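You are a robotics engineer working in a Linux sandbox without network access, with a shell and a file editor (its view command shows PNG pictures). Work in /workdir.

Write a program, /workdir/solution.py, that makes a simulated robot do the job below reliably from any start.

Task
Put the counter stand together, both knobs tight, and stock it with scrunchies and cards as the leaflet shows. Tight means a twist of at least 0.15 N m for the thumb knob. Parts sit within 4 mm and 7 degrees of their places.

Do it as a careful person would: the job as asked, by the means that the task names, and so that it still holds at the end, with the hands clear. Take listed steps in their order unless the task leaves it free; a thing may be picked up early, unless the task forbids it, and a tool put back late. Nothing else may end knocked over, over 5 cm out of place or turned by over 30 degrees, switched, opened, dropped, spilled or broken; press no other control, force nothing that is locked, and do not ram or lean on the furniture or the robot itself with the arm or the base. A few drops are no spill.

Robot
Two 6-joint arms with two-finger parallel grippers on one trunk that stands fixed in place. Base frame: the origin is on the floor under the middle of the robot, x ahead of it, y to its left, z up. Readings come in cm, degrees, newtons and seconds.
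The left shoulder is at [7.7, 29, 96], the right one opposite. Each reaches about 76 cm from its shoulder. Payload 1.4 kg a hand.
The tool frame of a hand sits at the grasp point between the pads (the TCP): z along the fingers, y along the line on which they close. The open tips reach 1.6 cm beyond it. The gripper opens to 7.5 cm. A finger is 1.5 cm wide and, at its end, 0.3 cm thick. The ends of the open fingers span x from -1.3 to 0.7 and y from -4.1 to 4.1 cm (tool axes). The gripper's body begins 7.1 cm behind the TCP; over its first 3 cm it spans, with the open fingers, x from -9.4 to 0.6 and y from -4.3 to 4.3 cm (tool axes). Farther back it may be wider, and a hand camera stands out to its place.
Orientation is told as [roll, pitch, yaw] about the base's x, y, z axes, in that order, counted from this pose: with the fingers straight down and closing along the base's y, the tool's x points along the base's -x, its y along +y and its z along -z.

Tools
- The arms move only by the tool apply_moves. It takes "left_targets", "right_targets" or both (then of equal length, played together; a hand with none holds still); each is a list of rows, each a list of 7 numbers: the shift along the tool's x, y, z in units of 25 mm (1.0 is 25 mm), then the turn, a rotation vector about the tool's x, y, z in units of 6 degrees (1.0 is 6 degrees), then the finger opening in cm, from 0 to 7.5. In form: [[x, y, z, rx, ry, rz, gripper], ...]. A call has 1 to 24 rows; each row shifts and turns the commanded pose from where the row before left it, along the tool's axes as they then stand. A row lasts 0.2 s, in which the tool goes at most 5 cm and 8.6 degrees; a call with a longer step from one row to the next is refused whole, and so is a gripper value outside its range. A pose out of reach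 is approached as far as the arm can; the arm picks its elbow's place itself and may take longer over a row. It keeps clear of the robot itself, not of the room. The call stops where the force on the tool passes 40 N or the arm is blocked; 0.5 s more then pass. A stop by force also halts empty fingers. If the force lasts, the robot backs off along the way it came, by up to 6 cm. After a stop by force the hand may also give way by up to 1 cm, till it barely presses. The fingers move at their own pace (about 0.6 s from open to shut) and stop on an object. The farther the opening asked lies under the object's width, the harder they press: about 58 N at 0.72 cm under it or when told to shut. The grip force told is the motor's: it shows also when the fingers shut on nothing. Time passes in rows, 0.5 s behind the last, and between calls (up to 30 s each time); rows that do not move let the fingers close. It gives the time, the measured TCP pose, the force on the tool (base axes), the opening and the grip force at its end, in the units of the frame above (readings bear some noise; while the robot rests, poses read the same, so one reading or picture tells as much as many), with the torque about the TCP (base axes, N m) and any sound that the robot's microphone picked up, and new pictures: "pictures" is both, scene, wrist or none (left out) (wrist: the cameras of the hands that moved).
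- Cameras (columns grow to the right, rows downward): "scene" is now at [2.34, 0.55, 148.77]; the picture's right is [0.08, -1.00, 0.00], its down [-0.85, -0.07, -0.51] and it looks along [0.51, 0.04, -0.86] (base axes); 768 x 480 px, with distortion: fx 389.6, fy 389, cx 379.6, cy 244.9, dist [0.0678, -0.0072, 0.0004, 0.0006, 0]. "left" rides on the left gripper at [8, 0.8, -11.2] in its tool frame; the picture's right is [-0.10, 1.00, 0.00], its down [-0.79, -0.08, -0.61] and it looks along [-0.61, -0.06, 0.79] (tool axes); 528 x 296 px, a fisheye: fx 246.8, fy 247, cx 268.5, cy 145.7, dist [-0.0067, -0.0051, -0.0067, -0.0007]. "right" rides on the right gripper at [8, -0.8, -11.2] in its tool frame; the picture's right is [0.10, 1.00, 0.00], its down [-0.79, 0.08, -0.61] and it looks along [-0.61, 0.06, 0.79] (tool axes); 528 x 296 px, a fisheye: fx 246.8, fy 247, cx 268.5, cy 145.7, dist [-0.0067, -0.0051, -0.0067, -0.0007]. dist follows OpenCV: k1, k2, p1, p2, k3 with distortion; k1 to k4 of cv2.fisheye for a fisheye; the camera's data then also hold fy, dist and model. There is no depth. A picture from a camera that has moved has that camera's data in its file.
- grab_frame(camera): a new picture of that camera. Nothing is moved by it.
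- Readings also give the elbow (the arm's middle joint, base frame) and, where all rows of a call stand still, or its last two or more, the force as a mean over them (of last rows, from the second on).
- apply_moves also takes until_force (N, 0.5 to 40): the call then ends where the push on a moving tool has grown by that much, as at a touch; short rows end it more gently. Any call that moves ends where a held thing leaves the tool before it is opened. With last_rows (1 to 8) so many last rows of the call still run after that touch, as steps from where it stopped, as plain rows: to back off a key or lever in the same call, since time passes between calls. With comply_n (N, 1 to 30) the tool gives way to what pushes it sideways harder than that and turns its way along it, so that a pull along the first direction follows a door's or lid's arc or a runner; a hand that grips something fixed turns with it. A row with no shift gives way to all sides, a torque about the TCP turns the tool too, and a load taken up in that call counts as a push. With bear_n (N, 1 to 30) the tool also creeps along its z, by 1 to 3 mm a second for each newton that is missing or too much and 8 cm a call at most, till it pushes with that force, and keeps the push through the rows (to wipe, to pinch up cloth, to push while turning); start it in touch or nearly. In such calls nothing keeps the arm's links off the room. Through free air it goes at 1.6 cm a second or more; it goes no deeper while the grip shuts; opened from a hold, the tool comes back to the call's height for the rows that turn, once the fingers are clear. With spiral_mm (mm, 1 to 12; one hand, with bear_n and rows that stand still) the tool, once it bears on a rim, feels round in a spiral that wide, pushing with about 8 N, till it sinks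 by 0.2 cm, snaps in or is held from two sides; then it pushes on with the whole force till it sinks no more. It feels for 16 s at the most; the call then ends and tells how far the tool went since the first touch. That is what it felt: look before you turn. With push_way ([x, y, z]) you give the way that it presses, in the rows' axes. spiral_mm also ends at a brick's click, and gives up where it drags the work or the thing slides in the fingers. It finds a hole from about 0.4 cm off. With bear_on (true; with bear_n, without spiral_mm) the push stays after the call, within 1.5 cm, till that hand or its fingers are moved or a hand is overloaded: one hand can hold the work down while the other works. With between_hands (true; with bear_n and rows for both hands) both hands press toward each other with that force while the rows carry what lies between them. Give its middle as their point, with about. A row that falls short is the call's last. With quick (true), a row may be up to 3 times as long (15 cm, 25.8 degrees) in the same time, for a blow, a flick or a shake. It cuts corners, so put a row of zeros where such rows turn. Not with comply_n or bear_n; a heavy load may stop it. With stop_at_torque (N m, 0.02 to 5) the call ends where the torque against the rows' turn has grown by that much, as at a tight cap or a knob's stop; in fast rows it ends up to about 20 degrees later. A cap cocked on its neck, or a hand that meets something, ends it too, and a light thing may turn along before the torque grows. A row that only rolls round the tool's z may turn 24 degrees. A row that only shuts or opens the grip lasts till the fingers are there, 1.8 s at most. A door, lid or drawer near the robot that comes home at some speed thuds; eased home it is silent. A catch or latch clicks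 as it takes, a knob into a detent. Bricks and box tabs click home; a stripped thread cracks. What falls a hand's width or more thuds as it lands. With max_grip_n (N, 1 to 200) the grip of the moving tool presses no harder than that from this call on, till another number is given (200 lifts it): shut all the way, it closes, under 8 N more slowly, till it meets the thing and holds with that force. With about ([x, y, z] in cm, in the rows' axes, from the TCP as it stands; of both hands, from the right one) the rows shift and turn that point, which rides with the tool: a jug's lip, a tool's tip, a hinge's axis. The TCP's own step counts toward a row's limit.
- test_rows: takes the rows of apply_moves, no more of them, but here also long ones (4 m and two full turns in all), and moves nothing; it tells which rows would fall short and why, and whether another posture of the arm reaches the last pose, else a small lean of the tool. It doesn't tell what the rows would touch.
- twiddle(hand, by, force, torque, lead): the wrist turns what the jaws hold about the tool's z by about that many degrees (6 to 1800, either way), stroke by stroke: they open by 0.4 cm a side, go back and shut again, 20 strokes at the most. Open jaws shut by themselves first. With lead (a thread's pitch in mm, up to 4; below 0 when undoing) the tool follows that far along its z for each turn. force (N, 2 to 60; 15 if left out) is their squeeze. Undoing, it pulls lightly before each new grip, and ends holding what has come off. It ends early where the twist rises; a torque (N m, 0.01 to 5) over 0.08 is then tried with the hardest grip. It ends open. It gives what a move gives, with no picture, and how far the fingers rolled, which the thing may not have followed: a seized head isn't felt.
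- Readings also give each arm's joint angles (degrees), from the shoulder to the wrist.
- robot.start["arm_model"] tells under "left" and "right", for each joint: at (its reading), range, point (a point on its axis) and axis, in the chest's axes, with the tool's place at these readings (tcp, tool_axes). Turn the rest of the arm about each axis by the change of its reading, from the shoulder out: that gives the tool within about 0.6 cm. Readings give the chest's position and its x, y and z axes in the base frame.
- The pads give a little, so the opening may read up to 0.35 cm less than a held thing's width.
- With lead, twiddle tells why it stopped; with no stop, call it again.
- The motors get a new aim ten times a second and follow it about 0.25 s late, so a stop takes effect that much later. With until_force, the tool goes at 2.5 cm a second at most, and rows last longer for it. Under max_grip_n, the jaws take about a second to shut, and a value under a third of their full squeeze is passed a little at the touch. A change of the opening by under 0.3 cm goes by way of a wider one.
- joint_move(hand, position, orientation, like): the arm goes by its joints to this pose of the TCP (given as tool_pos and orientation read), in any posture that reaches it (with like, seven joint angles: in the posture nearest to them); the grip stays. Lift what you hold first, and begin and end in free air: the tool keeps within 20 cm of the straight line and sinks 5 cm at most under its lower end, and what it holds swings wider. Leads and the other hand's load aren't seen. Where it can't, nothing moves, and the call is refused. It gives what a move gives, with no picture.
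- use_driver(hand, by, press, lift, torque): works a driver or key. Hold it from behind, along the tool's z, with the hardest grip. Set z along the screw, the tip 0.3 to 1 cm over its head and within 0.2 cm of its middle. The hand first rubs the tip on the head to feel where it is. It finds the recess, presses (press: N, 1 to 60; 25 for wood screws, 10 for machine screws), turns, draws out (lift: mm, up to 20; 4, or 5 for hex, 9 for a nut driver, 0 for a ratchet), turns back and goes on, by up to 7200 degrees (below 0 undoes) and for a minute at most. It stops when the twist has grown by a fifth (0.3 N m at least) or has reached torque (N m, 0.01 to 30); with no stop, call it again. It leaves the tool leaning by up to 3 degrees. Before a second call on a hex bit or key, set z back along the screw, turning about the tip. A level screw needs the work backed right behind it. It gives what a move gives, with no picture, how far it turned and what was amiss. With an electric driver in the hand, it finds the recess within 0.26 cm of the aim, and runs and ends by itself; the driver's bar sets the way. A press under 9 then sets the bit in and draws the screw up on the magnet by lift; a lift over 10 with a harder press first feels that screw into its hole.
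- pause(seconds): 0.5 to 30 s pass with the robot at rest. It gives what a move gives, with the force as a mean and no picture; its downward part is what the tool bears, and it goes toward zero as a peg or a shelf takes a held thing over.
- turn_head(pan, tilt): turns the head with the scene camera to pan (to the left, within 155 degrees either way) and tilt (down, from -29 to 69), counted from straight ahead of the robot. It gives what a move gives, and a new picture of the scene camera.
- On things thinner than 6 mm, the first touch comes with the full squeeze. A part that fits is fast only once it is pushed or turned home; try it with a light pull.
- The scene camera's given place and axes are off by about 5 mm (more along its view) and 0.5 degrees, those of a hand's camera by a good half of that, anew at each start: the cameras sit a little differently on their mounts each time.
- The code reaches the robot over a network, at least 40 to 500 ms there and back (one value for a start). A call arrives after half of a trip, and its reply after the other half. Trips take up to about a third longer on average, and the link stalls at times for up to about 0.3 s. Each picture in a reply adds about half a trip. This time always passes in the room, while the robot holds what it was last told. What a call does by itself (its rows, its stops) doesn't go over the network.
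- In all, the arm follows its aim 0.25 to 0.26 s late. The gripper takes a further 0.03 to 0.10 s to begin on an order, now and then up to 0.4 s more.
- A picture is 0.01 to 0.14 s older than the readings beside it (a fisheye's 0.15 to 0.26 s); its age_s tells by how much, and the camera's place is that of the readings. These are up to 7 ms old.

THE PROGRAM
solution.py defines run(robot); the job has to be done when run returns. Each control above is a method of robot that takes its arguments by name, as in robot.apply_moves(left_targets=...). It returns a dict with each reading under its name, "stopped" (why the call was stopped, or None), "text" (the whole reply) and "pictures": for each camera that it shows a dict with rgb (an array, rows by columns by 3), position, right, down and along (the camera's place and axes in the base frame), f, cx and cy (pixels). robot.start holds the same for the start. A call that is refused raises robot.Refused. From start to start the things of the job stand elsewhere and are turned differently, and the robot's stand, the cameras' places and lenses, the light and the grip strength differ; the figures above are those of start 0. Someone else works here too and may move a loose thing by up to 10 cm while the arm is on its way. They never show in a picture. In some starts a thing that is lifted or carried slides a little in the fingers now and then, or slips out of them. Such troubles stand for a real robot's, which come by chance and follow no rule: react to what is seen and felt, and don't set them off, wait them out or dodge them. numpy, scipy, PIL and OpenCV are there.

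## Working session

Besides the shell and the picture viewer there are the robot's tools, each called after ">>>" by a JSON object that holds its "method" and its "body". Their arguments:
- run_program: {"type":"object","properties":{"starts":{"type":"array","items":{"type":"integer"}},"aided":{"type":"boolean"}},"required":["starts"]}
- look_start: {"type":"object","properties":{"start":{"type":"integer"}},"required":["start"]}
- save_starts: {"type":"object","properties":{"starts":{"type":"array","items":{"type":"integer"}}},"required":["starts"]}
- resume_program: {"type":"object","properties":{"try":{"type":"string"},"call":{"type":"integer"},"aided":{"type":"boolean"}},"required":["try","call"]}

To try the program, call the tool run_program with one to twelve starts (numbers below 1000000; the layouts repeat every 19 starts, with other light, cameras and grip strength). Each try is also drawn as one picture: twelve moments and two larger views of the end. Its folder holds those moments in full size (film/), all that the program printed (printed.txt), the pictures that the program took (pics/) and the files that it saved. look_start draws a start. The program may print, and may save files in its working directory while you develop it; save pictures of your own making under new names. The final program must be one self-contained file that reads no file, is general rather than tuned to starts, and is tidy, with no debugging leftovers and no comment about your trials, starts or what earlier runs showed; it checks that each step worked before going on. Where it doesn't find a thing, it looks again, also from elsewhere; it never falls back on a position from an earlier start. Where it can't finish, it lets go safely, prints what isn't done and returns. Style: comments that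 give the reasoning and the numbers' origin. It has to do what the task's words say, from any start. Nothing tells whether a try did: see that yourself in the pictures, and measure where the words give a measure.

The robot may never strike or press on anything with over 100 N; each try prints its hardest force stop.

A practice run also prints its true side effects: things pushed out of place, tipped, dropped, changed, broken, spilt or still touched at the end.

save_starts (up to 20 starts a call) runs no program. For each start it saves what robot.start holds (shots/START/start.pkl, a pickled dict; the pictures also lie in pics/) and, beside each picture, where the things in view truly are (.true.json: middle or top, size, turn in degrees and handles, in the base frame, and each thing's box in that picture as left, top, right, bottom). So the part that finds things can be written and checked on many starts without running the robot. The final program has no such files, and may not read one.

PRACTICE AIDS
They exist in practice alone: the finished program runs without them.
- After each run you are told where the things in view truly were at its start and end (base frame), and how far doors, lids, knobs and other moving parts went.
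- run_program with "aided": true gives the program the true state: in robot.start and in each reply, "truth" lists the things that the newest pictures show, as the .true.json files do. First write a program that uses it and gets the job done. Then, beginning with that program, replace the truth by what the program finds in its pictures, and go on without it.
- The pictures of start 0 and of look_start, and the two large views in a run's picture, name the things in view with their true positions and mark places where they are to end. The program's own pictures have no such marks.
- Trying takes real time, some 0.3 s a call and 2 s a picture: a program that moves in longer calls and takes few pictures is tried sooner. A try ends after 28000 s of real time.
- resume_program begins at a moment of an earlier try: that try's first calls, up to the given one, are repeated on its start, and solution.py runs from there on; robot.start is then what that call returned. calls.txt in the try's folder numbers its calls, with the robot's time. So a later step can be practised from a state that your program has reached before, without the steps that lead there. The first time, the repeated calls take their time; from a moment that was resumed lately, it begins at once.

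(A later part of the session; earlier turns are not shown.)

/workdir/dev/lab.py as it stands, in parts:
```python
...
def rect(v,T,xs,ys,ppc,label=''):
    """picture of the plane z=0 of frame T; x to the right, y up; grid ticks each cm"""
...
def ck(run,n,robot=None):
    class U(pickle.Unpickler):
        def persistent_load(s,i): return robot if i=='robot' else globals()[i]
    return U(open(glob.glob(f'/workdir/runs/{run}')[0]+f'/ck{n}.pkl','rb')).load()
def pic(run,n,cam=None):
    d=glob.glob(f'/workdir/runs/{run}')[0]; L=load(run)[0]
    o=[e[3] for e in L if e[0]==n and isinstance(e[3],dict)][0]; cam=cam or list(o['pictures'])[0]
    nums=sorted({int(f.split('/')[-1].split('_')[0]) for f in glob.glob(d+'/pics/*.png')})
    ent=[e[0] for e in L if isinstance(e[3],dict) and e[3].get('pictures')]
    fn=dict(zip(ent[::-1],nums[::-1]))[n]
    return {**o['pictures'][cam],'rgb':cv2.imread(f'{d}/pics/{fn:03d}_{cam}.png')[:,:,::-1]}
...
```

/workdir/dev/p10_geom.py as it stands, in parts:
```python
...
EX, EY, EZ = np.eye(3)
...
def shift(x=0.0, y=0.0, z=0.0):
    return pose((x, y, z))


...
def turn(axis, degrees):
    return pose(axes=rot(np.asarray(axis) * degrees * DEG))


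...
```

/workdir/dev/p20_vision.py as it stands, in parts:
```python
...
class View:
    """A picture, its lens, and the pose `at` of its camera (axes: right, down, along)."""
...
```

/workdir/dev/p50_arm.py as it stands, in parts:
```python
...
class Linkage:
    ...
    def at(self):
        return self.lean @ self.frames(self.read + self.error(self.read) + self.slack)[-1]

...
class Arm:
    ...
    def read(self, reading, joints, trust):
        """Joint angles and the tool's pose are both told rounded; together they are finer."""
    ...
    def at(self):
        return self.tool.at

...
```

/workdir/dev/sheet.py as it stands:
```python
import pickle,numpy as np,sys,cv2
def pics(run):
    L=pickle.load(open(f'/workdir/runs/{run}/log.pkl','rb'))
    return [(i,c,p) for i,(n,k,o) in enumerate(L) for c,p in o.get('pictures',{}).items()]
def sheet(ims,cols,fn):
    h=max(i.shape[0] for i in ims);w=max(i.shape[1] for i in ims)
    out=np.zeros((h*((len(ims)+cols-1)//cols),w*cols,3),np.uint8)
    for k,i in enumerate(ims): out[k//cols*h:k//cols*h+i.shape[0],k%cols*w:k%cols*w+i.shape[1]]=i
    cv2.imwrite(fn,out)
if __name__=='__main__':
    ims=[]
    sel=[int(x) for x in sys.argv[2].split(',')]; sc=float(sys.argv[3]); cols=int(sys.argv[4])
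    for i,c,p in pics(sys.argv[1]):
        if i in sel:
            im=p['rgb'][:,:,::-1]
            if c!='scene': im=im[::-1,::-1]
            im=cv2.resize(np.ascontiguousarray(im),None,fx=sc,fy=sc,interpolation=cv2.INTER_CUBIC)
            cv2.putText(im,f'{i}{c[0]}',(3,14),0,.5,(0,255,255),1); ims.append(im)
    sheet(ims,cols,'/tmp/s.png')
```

View /tmp/s.png

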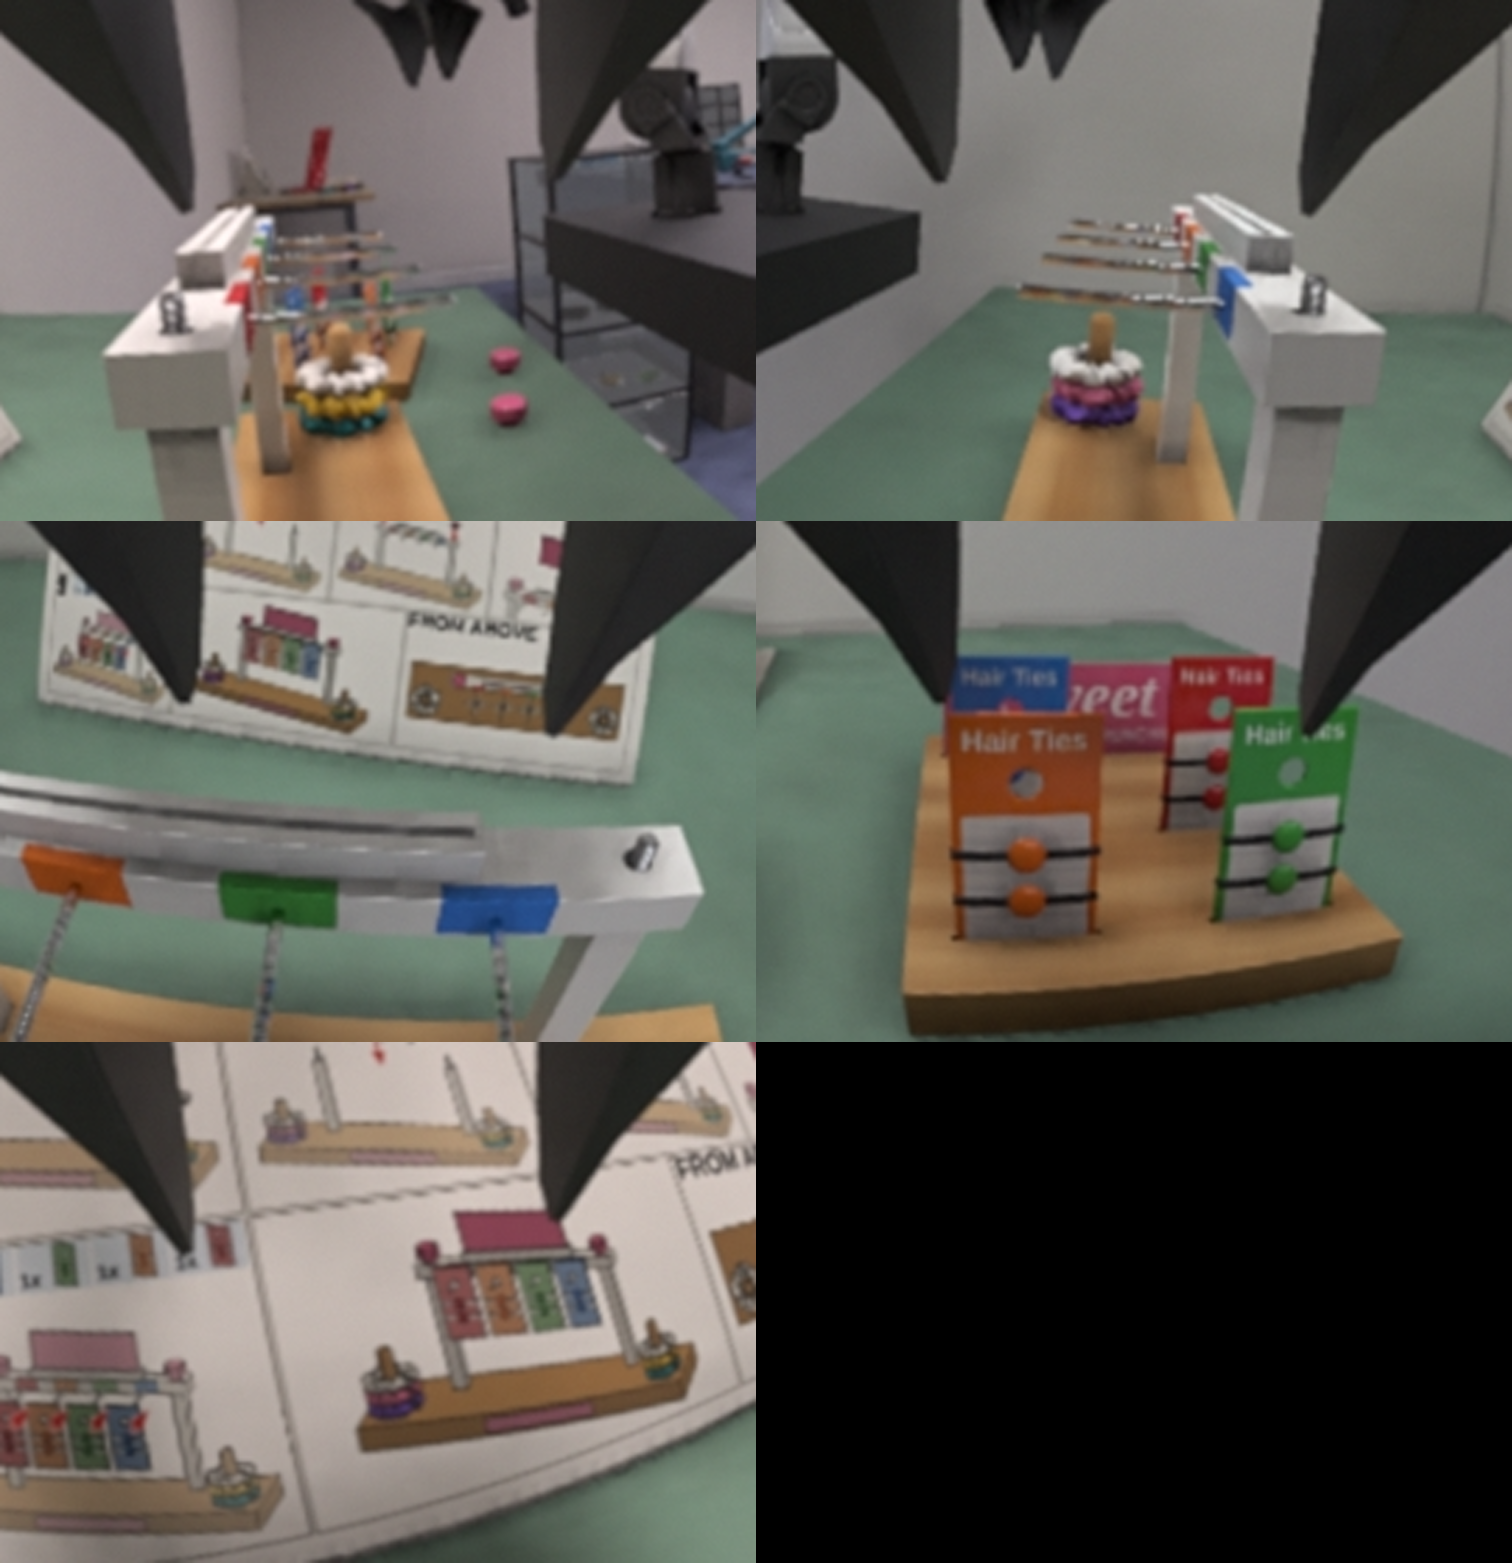

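```bash
cd /workdir/dev; cat > /tmp/a.py <<E
exec(open('/workdir/dev/lab.py').read())
run='030_start8'; ims=[]
for n,side,y in ((510,'left',7.8),(513,'right',-7.8)):
    r=ck(run,n); v=View(pic(run,n)); v.at=getattr(r,side).camera.at
    ims.append(rect(v,r.rail.at@shift(y=y)@turn(EX,90),(-8,2),(-1,3),75,str(n)))
r=ck(run,515); v=View(pic(run,515)); v.at=r.right.camera.at
ims.append(rect(v,r.rail.at@shift(z=2.7)@turn(EZ,-90),(-1,9),(-2,2),75,'slot'))
p=pic(run,515)['rgb'][::-1,::-1,::-1]; ims.append(cv2.resize(p[155:190,270:357],(750,300),interpolation=cv2.INTER_CUBIC))
sheet(ims,2,'/tmp/s.png')
E
python3 /tmp/a.py; ls /workdir/pics /workdir/runs/00[1-3]*/pics | head -80 | tr '\n' ' '
```

```text
/workdir/pics:  /workdir/runs/002_start7/pics: 000_left.json 000_left.png 000_right.json 000_right.png 000_scene.json 000_scene.png 063_scene.json 063_scene.png 064_left.json 064_left.png  /workdir/runs/003_start13/pics: 000_left.json 000_left.png 000_right.json 000_right.png 000_scene.json 000_scene.png 003_scene.json 003_scene.png 004_left.json 004_left.png 005_left.json 005_left.png 007_left.json 007_left.png 008_left.json 008_left.png 010_left.json 010_left.png 011_left.json 011_left.png 012_left.json 012_left.png 014_left.json 014_left.png 015_left.json 015_left.png 016_left.json 016_left.png 017_left.json 017_left.png 019_left.json 019_left.png 020_left.json 020_left.png 023_right.json 023_right.png 024_right.json 024_right.png 026_right.json 026_right.png 027_right.json 027_right.png 029_right.json 029_right.png 030_right.json 030_right.png 031_right.json 031_right.png 033_right.json 033_right.png 034_right.json 034_right.png 036_right.json 036_right.png 037_right.json 037_right.png 038_right.json 038_right.png 040_right.json 040_right.png 041_right.json 041_right.png 046_right.json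 046_right.png 047_right.json 
```

View /tmp/s.png

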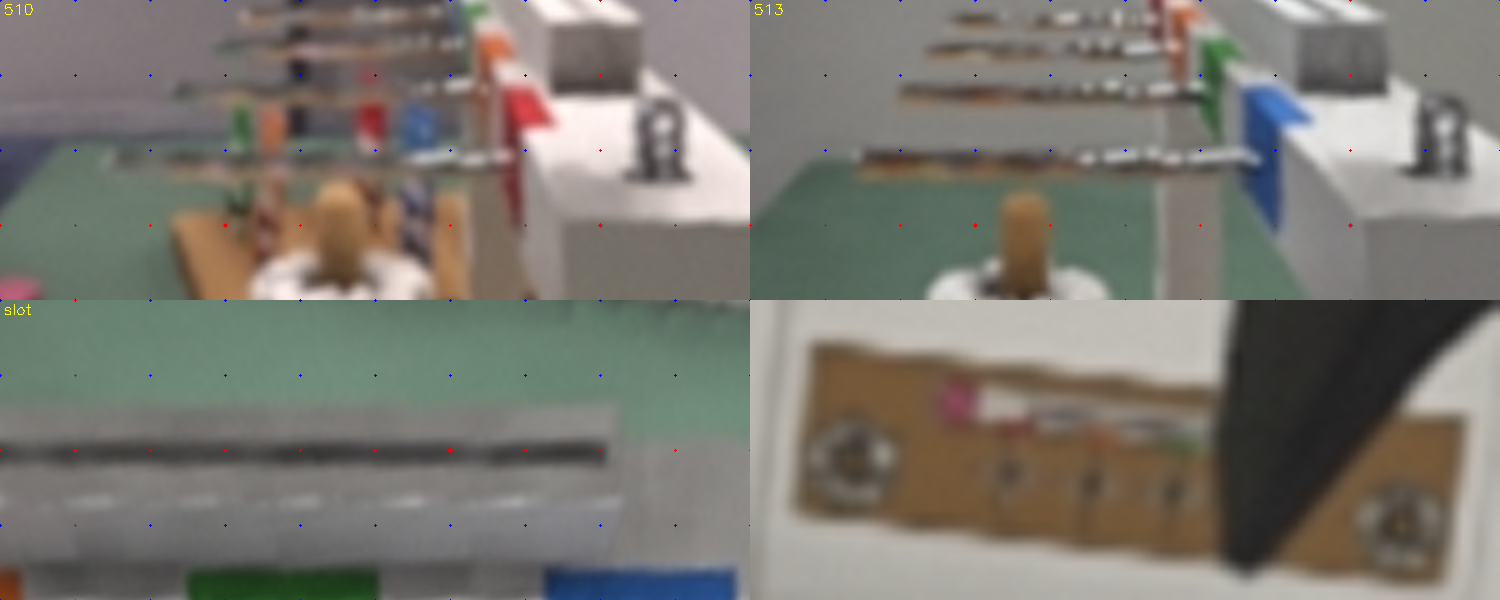

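```bash
cd /workdir/dev; ls; wc -l p*.py; cat build.py; cat tail_dev.py; cat E
```

```text
E
a_.py
ba.py
ba1.0.pkl
ba2.2.pkl
ba4.pkl
build.py
cal13.pkl
e1.py
e10.py
e11.py
e2.py
e3.py
e4.py
e5.py
e6.py
e7.py
e8.py
e9.py
ed.py
fr.py
lab.py
layouts.pkl
old_parts.py
p10_geom.py
p20_vision.py
p30_parts.py
p40_world.py
p50_arm.py
p60_rig.py
p70_hands.py
p80_job.py
probe_base.py
s1.py
sheet.py
show.py
sim.py
t_cal.py
t_cal2.py
t_cal3.py
t_survey.py
tail_dev.py
    81 p10_geom.py
   351 p20_vision.py
    80 p30_parts.py
   248 p40_world.py
   401 p50_arm.py
   174 p60_rig.py
   206 p70_hands.py
   351 p80_job.py
    65 probe_base.py
  1957 total
#!/usr/bin/env python3
"""build.py final | dev [exp.py] [015.2:315 ...]"""
import sys,glob,base64,zlib,pickle
src=''.join(open(f).read().rstrip('\n')+'\n\n\n' for f in sorted(glob.glob('/workdir/dev/p[0-9][0-9]_*.py'))).rstrip('\n')+'\n'
a=sys.argv[1:]
if a[0]!='final':
    src+=open('/workdir/dev/tail_dev.py').read(); R=[]
    for x in a[1:]:
        if x.endswith('.py'): src+=open('/workdir/dev/'+x).read(); continue
        run,n=x.split(':'); d='/workdir/runs/'+run.replace('.','_start')
        o=[e[3] for e in pickle.load(open(d+'/log.pkl','rb'))[0] if e[0]<=int(n) and isinstance(e[3],dict) and 'left_tool_pos' in e[3]][-1]
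        R.append((list(o['left_tool_pos'])+list(o['right_tool_pos']),int(n),base64.b64encode(zlib.compress(open(f'{d}/ck{n}.pkl','rb').read()))))
    if R: src+=f"\nRESUME={R!r}\n"
compile(src,'solution.py','exec')
open('/workdir/solution.py','w').write(src); print(len(src.split('\n')),'lines')

# ================= DEV HARNESS (not part of the final file)
import pickle, io, time, traceback, os, sys
np.set_printoptions(precision=2, suppress=True, linewidth=200)
DEV = dict(log=[], obs=[], n=0, t=0.0, out=[], truth={}, dir='.')
def _slim(o):
    o = dict(o)
    if 'pictures' in o: o['pictures'] = {c: {k: v for k, v in p.items() if k != 'rgb'} for c, p in o['pictures'].items()}
    return o
def dbg(*a):
    s = f"[{DEV['n']} {DEV['t']:.0f}s] " + ' '.join(str(round(float(x), 2) if isinstance(x, (float, np.floating)) else x) for x in a)
    if DEV['dir']:
        with open('debug.txt', 'a') as f: f.write(s + '\n')
    else: print(s)
class Rec:
    def __init__(s, robot):
        s.r = robot; s.Refused = robot.Refused; s.start = robot.start; DEV['log'].append((DEV['n'], 'start', {}, _slim(robot.start)))
        DEV['truth'] = robot.start.get('truth')
    def __getattr__(s, n):
        def f(**k):
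            try: o = getattr(s.r, n)(**k)
            except s.Refused as e:
                DEV['log'].append((DEV['n'], n, k, str(e))); dbg('REFUSED', n, str(e)[:300]); raise
            DEV['n'] += 1; DEV['t'] = o.get('t', DEV['t'])
            DEV['log'].append((DEV['n'], n, k, _slim(o)))
            if 'truth' in o: DEV['truth'] = o['truth']
            extra = [l for l in o['text'].split('\n') if not l.startswith(('t:', 'left_', 'right_', 'chest', 'head pan', 'left joints', 'right joints')) and l.strip()]
            if extra and n not in ('grab_frame', 'turn_head'): dbg('  >', n, ' | '.join(extra)[:600])
            return o
        return f
class _P(pickle.Pickler):
    def persistent_id(s, o):
        if isinstance(o, Rec): return 'robot'
        if isinstance(o, type) and o.__module__ == Rig.__module__ and globals().get(o.__name__) is o: return o.__name__
def checkpoint(rig, label=''):
    if DEV['dir']:
        with open(f"ck{DEV['n']}.pkl", 'wb') as f: _P(f).dump(rig)
    dbg('CHECKPOINT', label)
def restore(fn, robot):
    class U(pickle.Unpickler):
        def persistent_load(s, i): return robot if i == 'robot' else globals()[i]
    return U(open(fn, 'rb') if isinstance(fn, str) else io.BytesIO(fn)).load()
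_obs = Filter.observe
def _observe(self, view, node, shape, cover, *a, **k):
    g = inv(view.camera.at) @ node.at
    fit = _obs(self, view, node, shape, cover, *a, **k)
    px = lambda at: Outline(view, shape, at, fit.cover).pixels.astype(np.float32)
    DEV['obs'].append(dict(n=view.n, cam=view.cam, name=str(node) if isinstance(node, Thing) else 'fingers', guess=px(view.at @ g),
                           fit=px(view.at @ g @ inv(fit.guess) @ fit.at), match=fit.match, due=fit.due, surprise=fit.surprise, good=fit.good,
                           at=node.at, view=view.at, away=twist_to(fit.guess, fit.at)))
    return fit
Filter.observe = _observe
_vi = View.__init__
def _vinit(self, picture):
    _vi(self, picture); self.n = DEV['n']
    self.cam = ([c for c, p in DEV['log'][-1][3].get('pictures', {}).items() if list(p['position']) == list(picture['position'])] + ['?'])[0] if DEV['log'] else '?'
View.__init__ = _vinit
_run = globals().get('run')
def run(robot):
    t0 = time.process_time()
    if 'RESUME' in globals():
        here = list(robot.start.get('left_tool_pos', [0] * 3)) + list(robot.start.get('right_tool_pos', [0] * 3))
        _, DEV['n'], blob = min(RESUME, key=lambda e: norm(np.subtract(e[0], here)))
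    r = Rec(robot)
    try:
        if 'RESUME' in globals():
            import base64, zlib
            job = restore(zlib.decompress(base64.b64decode(blob)), r)
            for t in job.things:
                new = Thing(Filter(), t.kind, t.colour)
                for k, v in vars(new).items():
                    if k in ('shape', 'skin', 'rests', 'middle') or k not in vars(t): setattr(t, k, v)
            hook('restored', job)
            if 'experiment' in globals(): experiment(job)
            else: job.work(); checkpoint(job, 'end')
        elif 'experiment' in globals(): experiment((globals().get('Job') or Rig)(r))
        else: _run(r)
    except Exception:
        dbg(traceback.format_exc()); print(traceback.format_exc()[-500:])
    finally:
        dbg('cpu', time.process_time() - t0)
        if DEV['dir']: pickle.dump((DEV['log'], DEV['obs']), open('log.pkl', 'wb'))
def rel(thing,goal):
    t=twist_to(goal,thing.at); return np.r_[t[:3],t[3:]/DEG]
def tr(name):
    return [(t['centre'],t['foot_top_z'],t['yaw']) for t in DEV['truth'] or [] if name in t['name']]
def hook(name,*a):
    if 'on_'+name in globals(): globals()['on_'+name](*a)
Arm.stale=np.inf
#!/bin/sh
cd /workdir/dev; python3 -c "import sys; sys.path.insert(0,'.'); from ed import *; exec(sys.stdin.read())"
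```

```bash
cd /workdir/dev; cat p10_geom.py p20_vision.py
```

```text
import itertools

import cv2
import numpy as np
from scipy.spatial import ConvexHull
from scipy.spatial.transform import Rotation

# ---------------------------------------------------------------- poses
# A pose is a 4 x 4 matrix, lengths are in cm. A "twist" is a small change of a
# pose in its own axes: three shifts, then a rotation vector in radians.

DEG = np.pi / 180
EX, EY, EZ = np.eye(3)


def pose(position=(0, 0, 0), axes=np.eye(3)):
    out = np.eye(4)
    out[:3, :3], out[:3, 3] = axes, position
    return out


def shift(x=0.0, y=0.0, z=0.0):
    return pose((x, y, z))


def rot(vector):
    return cv2.Rodrigues(np.array(vector, float))[0]


def turn(axis, degrees):
    return pose(axes=rot(np.asarray(axis) * degrees * DEG))


def inv(at):
    return pose(-at[:3, :3].T @ at[:3, 3], at[:3, :3].T)


def moved(at, twist):
    return at @ pose(twist[:3], rot(twist[3:]))


def twist_to(start, end):
    step = inv(start) @ end
    return np.r_[step[:3, 3], Rotation.from_matrix(step[:3, :3]).as_rotvec()]


def twist_map(at):
    """Matrix that turns a twist of a frame into the twist of the pose `at` riding on it."""
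    back = at[:3, :3].T
    return np.block([[back, back @ np.cross(at[:3, 3], np.eye(3))], [np.zeros((3, 3)), back]])


def put(at, points):
    return np.asarray(points, float) @ at[:3, :3].T + at[:3, 3]


def norm(vectors):
    return np.linalg.norm(vectors, axis=-1)


def unit(vectors):
    return np.asarray(vectors) / np.maximum(norm(vectors), 1e-9)[..., None]


def heading(vector):
    return np.arctan2(vector[1], vector[0]) / DEG


def wrap(degrees, period=360):
    return (degrees + period / 2) % period - period / 2


def angle(a, b):
    return np.arccos(np.clip(unit(a) @ unit(b), -1, 1)) / DEG


def spread(cm, degrees):
    """Covariance of a twist from its standard deviations (one or three of each)."""
    return np.diag(np.r_[np.ones(3) * cm + 1e-3, (np.ones(3) * degrees + 1e-2) * DEG] ** 2)


# ---------------------------------------------------------------- pictures
# A colour is the pair log(R/G), log(B/G) less that of the table top in the same
# picture, which takes out shade and colour cast. Each class is a line between two
# such pairs (its paler and its deeper look) and a tolerance round that line.
COLOURS = {
    "table": ((0.03, 0.02), (-0.07, -0.04), 0.07),
    "white": ((0.15, 0.07), (0.22, 0.13), 0.07),
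    "warm": ((0.22, 0.08), (0.31, 0.0), 0.06),  # white in the light that the plinth throws back
    "wood": ((0.40, -0.22), (0.60, -0.62), 0.13),
    "pink": ((0.68, 0.33), (1.25, 0.62), 0.19),
    "purple": ((0.52, 0.80), (0.80, 1.30), 0.24),
    "teal": ((-0.45, 0.10), (-2.50, 0.18), 0.19),
    "yellow": ((0.36, -0.90), (0.50, -2.60), 0.19),
    "red": ((1.15, 0.12), (2.50, 0.20), 0.24),
    "orange": ((0.76, -0.45), (1.05, -1.15), 0.19),
    "green": ((-0.32, -0.38), (-1.20, -1.20), 0.24),
    "blue": ((-0.20, 0.50), (-0.80, 0.90), 0.24),
}


def sample(image, pixels):
    """Bilinear look-up; pixels has the shape (rows, columns, 2)."""
    return cv2.remap(image, pixels.astype(np.float32), None, cv2.INTER_LINEAR,
                     borderMode=cv2.BORDER_REPLICATE)


def disc(radius):
    return cv2.getStructuringElement(cv2.MORPH_ELLIPSE, (2 * radius + 1,) * 2)


class View:
    """A picture, its lens, and the pose `at` of its camera (axes: right, down, along)."""

    def __init__(self, picture):
        self.rgb = picture["rgb"].astype(np.float32)
        axes = np.c_[picture["right"], picture["down"], picture["along"]]
        self.at = pose(picture["position"], Rotation.from_matrix(axes).as_matrix())
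        self.told = self.at
        self.focal = np.array([picture["f"], picture["fy"]])
        self.centre = np.array([picture["cx"], picture["cy"]])
        self.dist = np.array(picture["dist"], float)
        self.fisheye = picture["model"] == "fisheye"
        self.hidden = np.ones(self.rgb.shape[:2], np.uint8)
        self.hidden[3:-3, 3:-3] = 0
        if self.fisheye:  # its picture is a circle as wide as the frame
            rows, columns = np.indices(self.hidden.shape)
            self.hidden[np.hypot(columns - self.centre[0], rows - self.centre[1]) > 255] = 1
        self.soft = cv2.GaussianBlur(self.rgb, (0, 0), 0.7)
        logs = np.log(self.soft + 3)
        self.light = np.log(self.soft.mean(2) + 3)
        chroma = logs[..., ::2] - logs[..., 1:2]
        table = np.array([-0.18, -0.15], np.float32)
        for reach in (0.14, 0.07):
            near = (norm(chroma - table) < reach) & (self.soft[..., 1] > 50)
            if near.sum() > 500:
                table = np.median(chroma[near], 0)
        self.chroma = chroma - table
        self.table_light = np.percentile(self.light[near], 75) if near.any() else np.log(130)
        self.cache = {}

    def colour(self, name):
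        """How well each pixel fits a class, from 0 to 1."""
        if name not in self.cache:
            if name == "any":
                out = np.ones_like(self.light)
            elif name == "black":  # the fingers
                out = (self.table_light - 0.45 - self.light) / 0.3
            elif name == "dark":  # darker than all round it, as a hole is
                around = cv2.morphologyEx(self.light, cv2.MORPH_CLOSE, np.ones((31, 31)))
                out = (around - self.light) / 0.5 - 0.3
            else:
                pale, deep, tolerance = (np.float32(v) for v in COLOURS[name])
                line = deep - pale
                part = np.clip((self.chroma - pale) @ line / (line @ line), 0, 1)
                out = 2 - 1.5 * norm(self.chroma - pale - part[..., None] * line) / tolerance
                # The grippers are as colourless as the white parts, but far darker.
                dimmest = -0.95 if name in ("white", "warm") else -2.0
                out = np.minimum(out, (self.light - self.table_light - dimmest) / 0.25)
                if name == "white":  # burnt-out white has lost the picture's colour cast
                    glare = (self.light - min(self.table_light + 0.15, np.log(200))) / 0.15
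                    out = np.max([out, self.colour("warm"), np.minimum(glare, 3 - norm(self.chroma - deep) / 0.06)], 0)
            self.cache[name] = np.clip(out, 0, 1).astype(np.float32)
        return self.cache[name]

    def slope(self, name, blur):
        """Gradient of a blurred class, scaled so that a clean border gives 1."""
        if (name, blur) not in self.cache:
            image = self.light if name == "light" else self.colour(name)
            down, right = np.gradient(cv2.GaussianBlur(image, (0, 0), blur))
            self.cache[name, blur] = np.dstack([right, down]) * np.float32(2.5 * blur)
        return self.cache[name, blur]

    def lens(self, points):
        """Pixels of points given in the camera's axes."""
        k = self.dist
        if self.fisheye:
            off = np.arctan2(norm(points[..., :2]), points[..., 2])[..., None]
            flat = unit(points[..., :2]) * off * np.polyval([*k[::-1], 1], np.minimum(off, 1.3) ** 2)
        else:
            flat = np.clip(points[..., :2] / np.maximum(points[..., 2:], 1e-3), -2, 2)
            square = (flat ** 2).sum(-1, keepdims=True)
            skew = k[[3, 2]]
            flat = flat * (np.polyval([k[4], k[1], k[0], 1], square) + 2 * (flat @ skew)[..., None]) + square * skew
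        return flat * self.focal + self.centre

    def project(self, points):
        return self.lens(put(inv(self.at), points))

    def rays(self, pixels):
        flat = goal = (np.asarray(pixels, float) - self.centre) / self.focal
        for _ in range(8):  # the distortion is mild, so plain iteration undoes it
            off = norm(flat)[..., None]
            ray = np.concatenate([unit(flat) * np.sin(off), np.cos(off)] if self.fisheye
                                 else [flat, np.ones_like(off)], -1)
            flat = flat + goal - (self.lens(ray) - self.centre) / self.focal
        return unit(ray) @ self.at[:3, :3].T

    def on_level(self, pixels, height):
        rays = self.rays(pixels)
        return self.at[:3, 3] + rays * (height - self.at[2, 3]) / np.minimum(rays[..., 2:], -1e-3)

    def shows(self, pixels):
        columns, rows = np.clip(np.rint(pixels), 0, np.array(self.hidden.shape[::-1]) - 1).astype(int).T
        return self.hidden[rows, columns] == 0


# ---------------------------------------------------------------- shapes

class Shape:
    """Convex solids and flat marks, kept as short pieces of edge.

    A piece is a row of five vectors: its middle, its extent, the normals of the two
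    faces that meet there, and a direction that points out of the coloured area.
    """

    def __init__(self, pieces=np.zeros((0, 5, 3)), colours=(), solids=()):
        self.pieces, self.colours, self.solids = np.array(pieces), np.array(colours, "U8"), list(solids)

    def __add__(self, other):
        return Shape(np.r_[self.pieces, other.pieces], np.r_[self.colours, other.colours],
                     self.solids + other.solids)

    def placed(self, at):
        pieces = self.pieces @ at[:3, :3].T
        pieces[:, 0] += at[:3, 3]
        back = inv(at)
        return Shape(pieces, self.colours, [(planes @ back, put(at, corners)) for planes, corners in self.solids])

    def bulk(self, at=np.eye(4)):
        """The solids alone, placed."""
        return Shape(solids=self.solids).placed(at)

    def corners(self):
        return np.concatenate([corners for _, corners in self.solids])

    def near(self, points, margin):
        """The solids that come within a margin of the points' bounding box."""
        low, high = points.min(0) - margin, points.max(0) + margin
        return Shape(solids=[(planes, corners) for planes, corners in self.solids
                             if (corners.max(0) > low).all() and (corners.min(0) < high).all()])

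    def entry(self, eye, points):
        """Where rays from eye through points first enter a solid; 1 is at the point."""
        first = np.full(len(points), np.inf)
        for planes, _ in self.solids:
            rate = planes[:, :3] @ (points - eye).T + 1e-12
            cut = -(planes[:, :3] @ eye + planes[:, 3])[:, None] / rate
            enter = np.where(rate < 0, cut, 0).max(0)
            hit = (enter > 0) & (enter < np.where(rate > 0, cut, np.inf).min(0))
            first[hit] = np.minimum(first, enter)[hit]
        return first

    def gap(self, points):
        """A lower bound of each point's distance from the solids."""
        gaps = [(planes[:, :3] @ points.T + planes[:, 3:]).max(0) for planes, _ in self.solids]
        return np.min(gaps + [np.full(len(points), np.inf)], 0)


def cut_up(start, end, *vectors):
    count = int(np.ceil(norm(end - start) / 0.35))
    return [[start + (end - start) * (i + 0.5) / count, (end - start) / count, *vectors] for i in range(count)]


def solid(colour, corners):
    """The convex hull of the corners; with no colour it only hides and blocks."""
    hull = ConvexHull(corners)
    pieces = []
    for face, neighbours in enumerate(hull.neighbors if colour else ()):
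        for corner, other in enumerate(neighbours):
            a, b = hull.equations[[face, other], :3]
            if face < other and a @ b < 0.9999:
                pieces += cut_up(*hull.points[np.delete(hull.simplices[face], corner)], a, b, unit(a + b))
    return Shape(np.reshape(pieces, (-1, 5, 3)), [colour] * len(pieces),
                 [(np.unique(hull.equations.round(6), axis=0), hull.points[hull.vertices])])


def box(colour, xs, ys, zs):
    return solid(colour, list(itertools.product(xs, ys, zs)))


def ring(radius, height=0.0, count=20):
    angles = (np.arange(count) + 0.5) * 2 * np.pi / count
    return np.c_[radius * np.cos(angles), radius * np.sin(angles), np.full(count, height)]


def turned(colour, *profile):
    """A round solid from (radius, height) pairs."""
    return solid(colour, np.concatenate([ring(*pair) for pair in profile]))


def mark(colour, corners, normal=EZ):
    """A hole or a label on a face; the corners go anticlockwise round the normal."""
    corners = np.array(corners, float)
    pieces = []
    for start, end in zip(corners, np.roll(corners, -1, 0)):
        pieces += cut_up(start, end, normal, normal, unit(np.cross(end - start, normal)))
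    return Shape(pieces, [colour] * len(pieces))


# ---------------------------------------------------------------- fitting shapes to pictures

class Outline:
    """The pieces of a shape's edge that a view should show, and how they move with a twist."""

    def __init__(self, view, shape, at, cover):
        self.view = view
        to_camera = inv(view.at) @ at
        eye = inv(to_camera)[:3, 3]
        middle, extent, face_a, face_b, out = shape.pieces.transpose(1, 0, 2)
        sight = unit(eye - middle)
        a, b = (sight * face_a).sum(1), (sight * face_b).sum(1)
        flat = (face_a == face_b).all(1)
        # Light comes from above: a bar's top shows against its own dim sides, and a white
        # side that is only a few pixels high takes on the colour of the table.
        brighter = (face_a - face_b) @ at[2, :3]
        lit = np.isin(shape.colours, ("white", "wood")) & (abs((face_a * face_b).sum(1)) < 0.1) & (abs(brighter) > 0.7)
        crease = lit & (a > 0) & (b > 0)
        sliver = lit & (shape.colours == "white") & (np.where((a > b)[:, None], face_a, face_b) @ at[2, :3] < 0.3)
        sliver &= np.maximum(a, b) * view.focal[0] < 3.5 * norm(eye - middle)
        out = np.where(crease[:, None], (face_b - face_a) * brighter[:, None], out)
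        keep = np.where(flat, a > 0.2, (a * b < 0) & ~sliver | crease)
        keep = np.flatnonzero(keep & view.shows(view.lens(put(to_camera, middle))))
        middle, extent, flat = middle[keep], extent[keep], (flat | crease)[keep]
        side = unit(np.cross(extent, sight[keep]))
        side *= np.sign((side * out[keep]).sum(1))[:, None]
        # An outer edge counts only where the shape itself is not behind it.
        clear = shape.entry(eye, middle + 0.06 * side) > np.where(flat, 0.98, 1e9)
        clear &= cover.entry(view.at[:3, 3], put(at, middle)) > 1 - 0.3 / norm(eye - middle)
        for margin in (-0.013, 0.013):  # three pixels either way
            beside = middle + margin * side * norm(eye - middle)[:, None]
            clear &= cover.entry(view.at[:3, 3], put(at, beside)) > 0.97
        pixels = view.lens(put(to_camera, middle))
        along = (view.lens(put(to_camera, middle + 0.01 * extent)) - pixels) * 100
        normals = unit(along)[:, ::-1] * [1, -1]
        normals *= np.sign(((view.lens(put(to_camera, middle + 0.01 * side)) - pixels) * normals).sum(1))[:, None]
        self.pixels, self.normals, self.points = pixels[clear], normals[clear], middle[clear]
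        self.colours = shape.colours[keep][clear]
        self.weights = np.minimum(norm(along[clear]) / 3, 1)  # pieces under 3 px share their evidence
        self.flow = np.stack([view.lens(put(moved(to_camera, step), self.points)) - self.pixels
                              for step in np.eye(6) * 1e-4], -1) * 1e4

    def scores(self, twists, blur):
        """The share of the outline that lies on a border of the right colour, for each twist."""
        total = np.zeros(len(twists))
        thin = 1 + len(self.pixels) // 250
        for name in set(self.colours):
            pick = np.flatnonzero(self.colours == name)[::thin]
            pixels = (self.pixels[pick, :, None] + self.flow[pick] @ twists.T + 0.5).astype(int)
            cells = tuple(np.clip(pixels[:, 1 - i], 0, size - 1) for i, size in enumerate(self.view.light.shape))
            border, shade = (np.einsum("ntk,nk->nt", self.view.slope(image, blur)[cells], self.normals[pick])
                             for image in (name, "light"))
            # A step in brightness counts a little too: white on a white wall has nothing else.
            total += thin * self.weights[pick] @ np.maximum(-border, np.minimum(2 * abs(shade), 0.4))
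        return total / max(self.weights.sum(), 3)

    def edges(self, reach):
        """Per piece: pixels to the likeliest edge, the trust in it, and whether both sides have its colour."""
        steps = np.arange(-reach - 3, reach + 3.1, 0.5)
        line = self.pixels[:, None] + steps[:, None] * self.normals[:, None]
        rgb = sample(self.view.soft, line)
        fits = np.zeros(line.shape[:2])
        for name in set(self.colours):
            fits[self.colours == name] = sample(self.view.colour(name), line[self.colours == name])
        change = norm(rgb[:, 7:-5] - rgb[:, 5:-7])
        contrast = norm(rgb[:, 9:-3] - rgb[:, 3:-9]) / (norm(rgb[:, 6:-6]) + 30)
        inside, outside = np.maximum(fits[:, :-12], fits[:, 3:-9]), fits[:, 12:]
        trust = np.clip(contrast / 0.15 - 0.2, 0, 1) * inside * (1 - 0.6 * outside)
        before, here, after = change[:, :-2], change[:, 1:-1], change[:, 2:]
        trust = trust[:, 1:-1] * (here >= before) * (here > after)
        best = (trust * (contrast[:, 1:-1] + 0.1) * np.exp(-(steps[7:-7] / reach) ** 2)).argmax(1)
        before, here, after, trust = (v[np.arange(len(best)), best] for v in (before, here, after, trust))
        peak = np.clip((after - before) / (4 * here - 2 * before - 2 * after + 1e-9), -1, 1)
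        blended = np.minimum(inside, outside)[:, inside.shape[1] // 2] > 0.3
        return steps[7 + best] + 0.5 * peak, trust, blended


class Fit:
    """The pose `at` of a shape that best explains a view, given a guess and its covariance.

    A random search on blurred colour maps gets within a pixel or two; least squares on
    the sharp edges does the rest. `due` is the length of outline that should show, in
    pieces, and `match` the share of it that was found. `rough` is how far, in cm, a true
    outline may stray from the shape's.
    """

    def __init__(self, view, shape, guess, doubt, cover, rough=0.0):
        self.view, self.shape, self.guess, self.stiffness = view, shape, guess, np.linalg.inv(doubt)
        self.cover = cover.near(np.vstack([put(guess, shape.corners()), view.at[:3, 3]]), 2)
        self.at, self.doubt, self.match, self.due = guess, doubt, 0.0, 0.0
        rough *= view.focal[0] / norm(guess[:3, 3] - view.at[:3, 3])
        self.search(doubt)
        for reach, slack in ((4, 1.5), (3, 0.8), (2.5, 0.5)):
            self.refine(reach + round(rough), slack + rough, 1 + rough)

    def search(self, doubt):
        random = np.random.default_rng(0)
        for _ in range(7):
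            outline = Outline(self.view, self.shape, self.at, self.cover)
            if not len(outline.pixels):
                return
            wander = np.sqrt(((outline.flow @ doubt) * outline.flow).sum() / len(outline.pixels))
            if wander < 1.5:
                return
            twists = random.standard_normal((600, 6)) @ np.linalg.cholesky(doubt).T * 1.2
            twists[0] = 0
            score = outline.scores(twists, 1.5 if wander < 7 else 3 if wander < 16 else 6)
            away = twists + twist_to(self.guess, self.at)
            score = score / max(score.max(), 0.4) - 0.004 * ((away @ self.stiffness) * away).sum(1)
            best = twists[np.argsort(-score)[:25]]
            self.at = moved(self.at, best[0])
            doubt = 0.6 * np.cov(best.T) + 0.03 * doubt

    def refine(self, reach, slack, error):
        """One round of matching edges. Neighbours err together, hence a whole pixel of error."""
        outline = Outline(self.view, self.shape, self.at, self.cover)
        if not len(outline.pixels):
            self.match = self.due = 0.0
            return
        offset, trust, blended = outline.edges(reach)
        rate = np.einsum("nk,nki->ni", outline.normals, outline.flow)
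        away, step = twist_to(self.guess, self.at), np.zeros(6)
        for _ in range(6):
            weight = outline.weights * trust / (1 + ((offset - rate @ step) / slack) ** 2) / error ** 2
            self.doubt = np.linalg.inv((rate.T * weight) @ rate + self.stiffness)
            step = self.doubt @ (rate.T @ (weight * offset) - self.stiffness @ away)
        self.at = moved(self.at, step)
        found = (abs(offset - rate @ step) < 1.3 * error) & (trust > 0.15)
        self.due = outline.weights @ np.where(blended & ~found, 0.25, 1)
        self.match = outline.weights @ found / self.due
```

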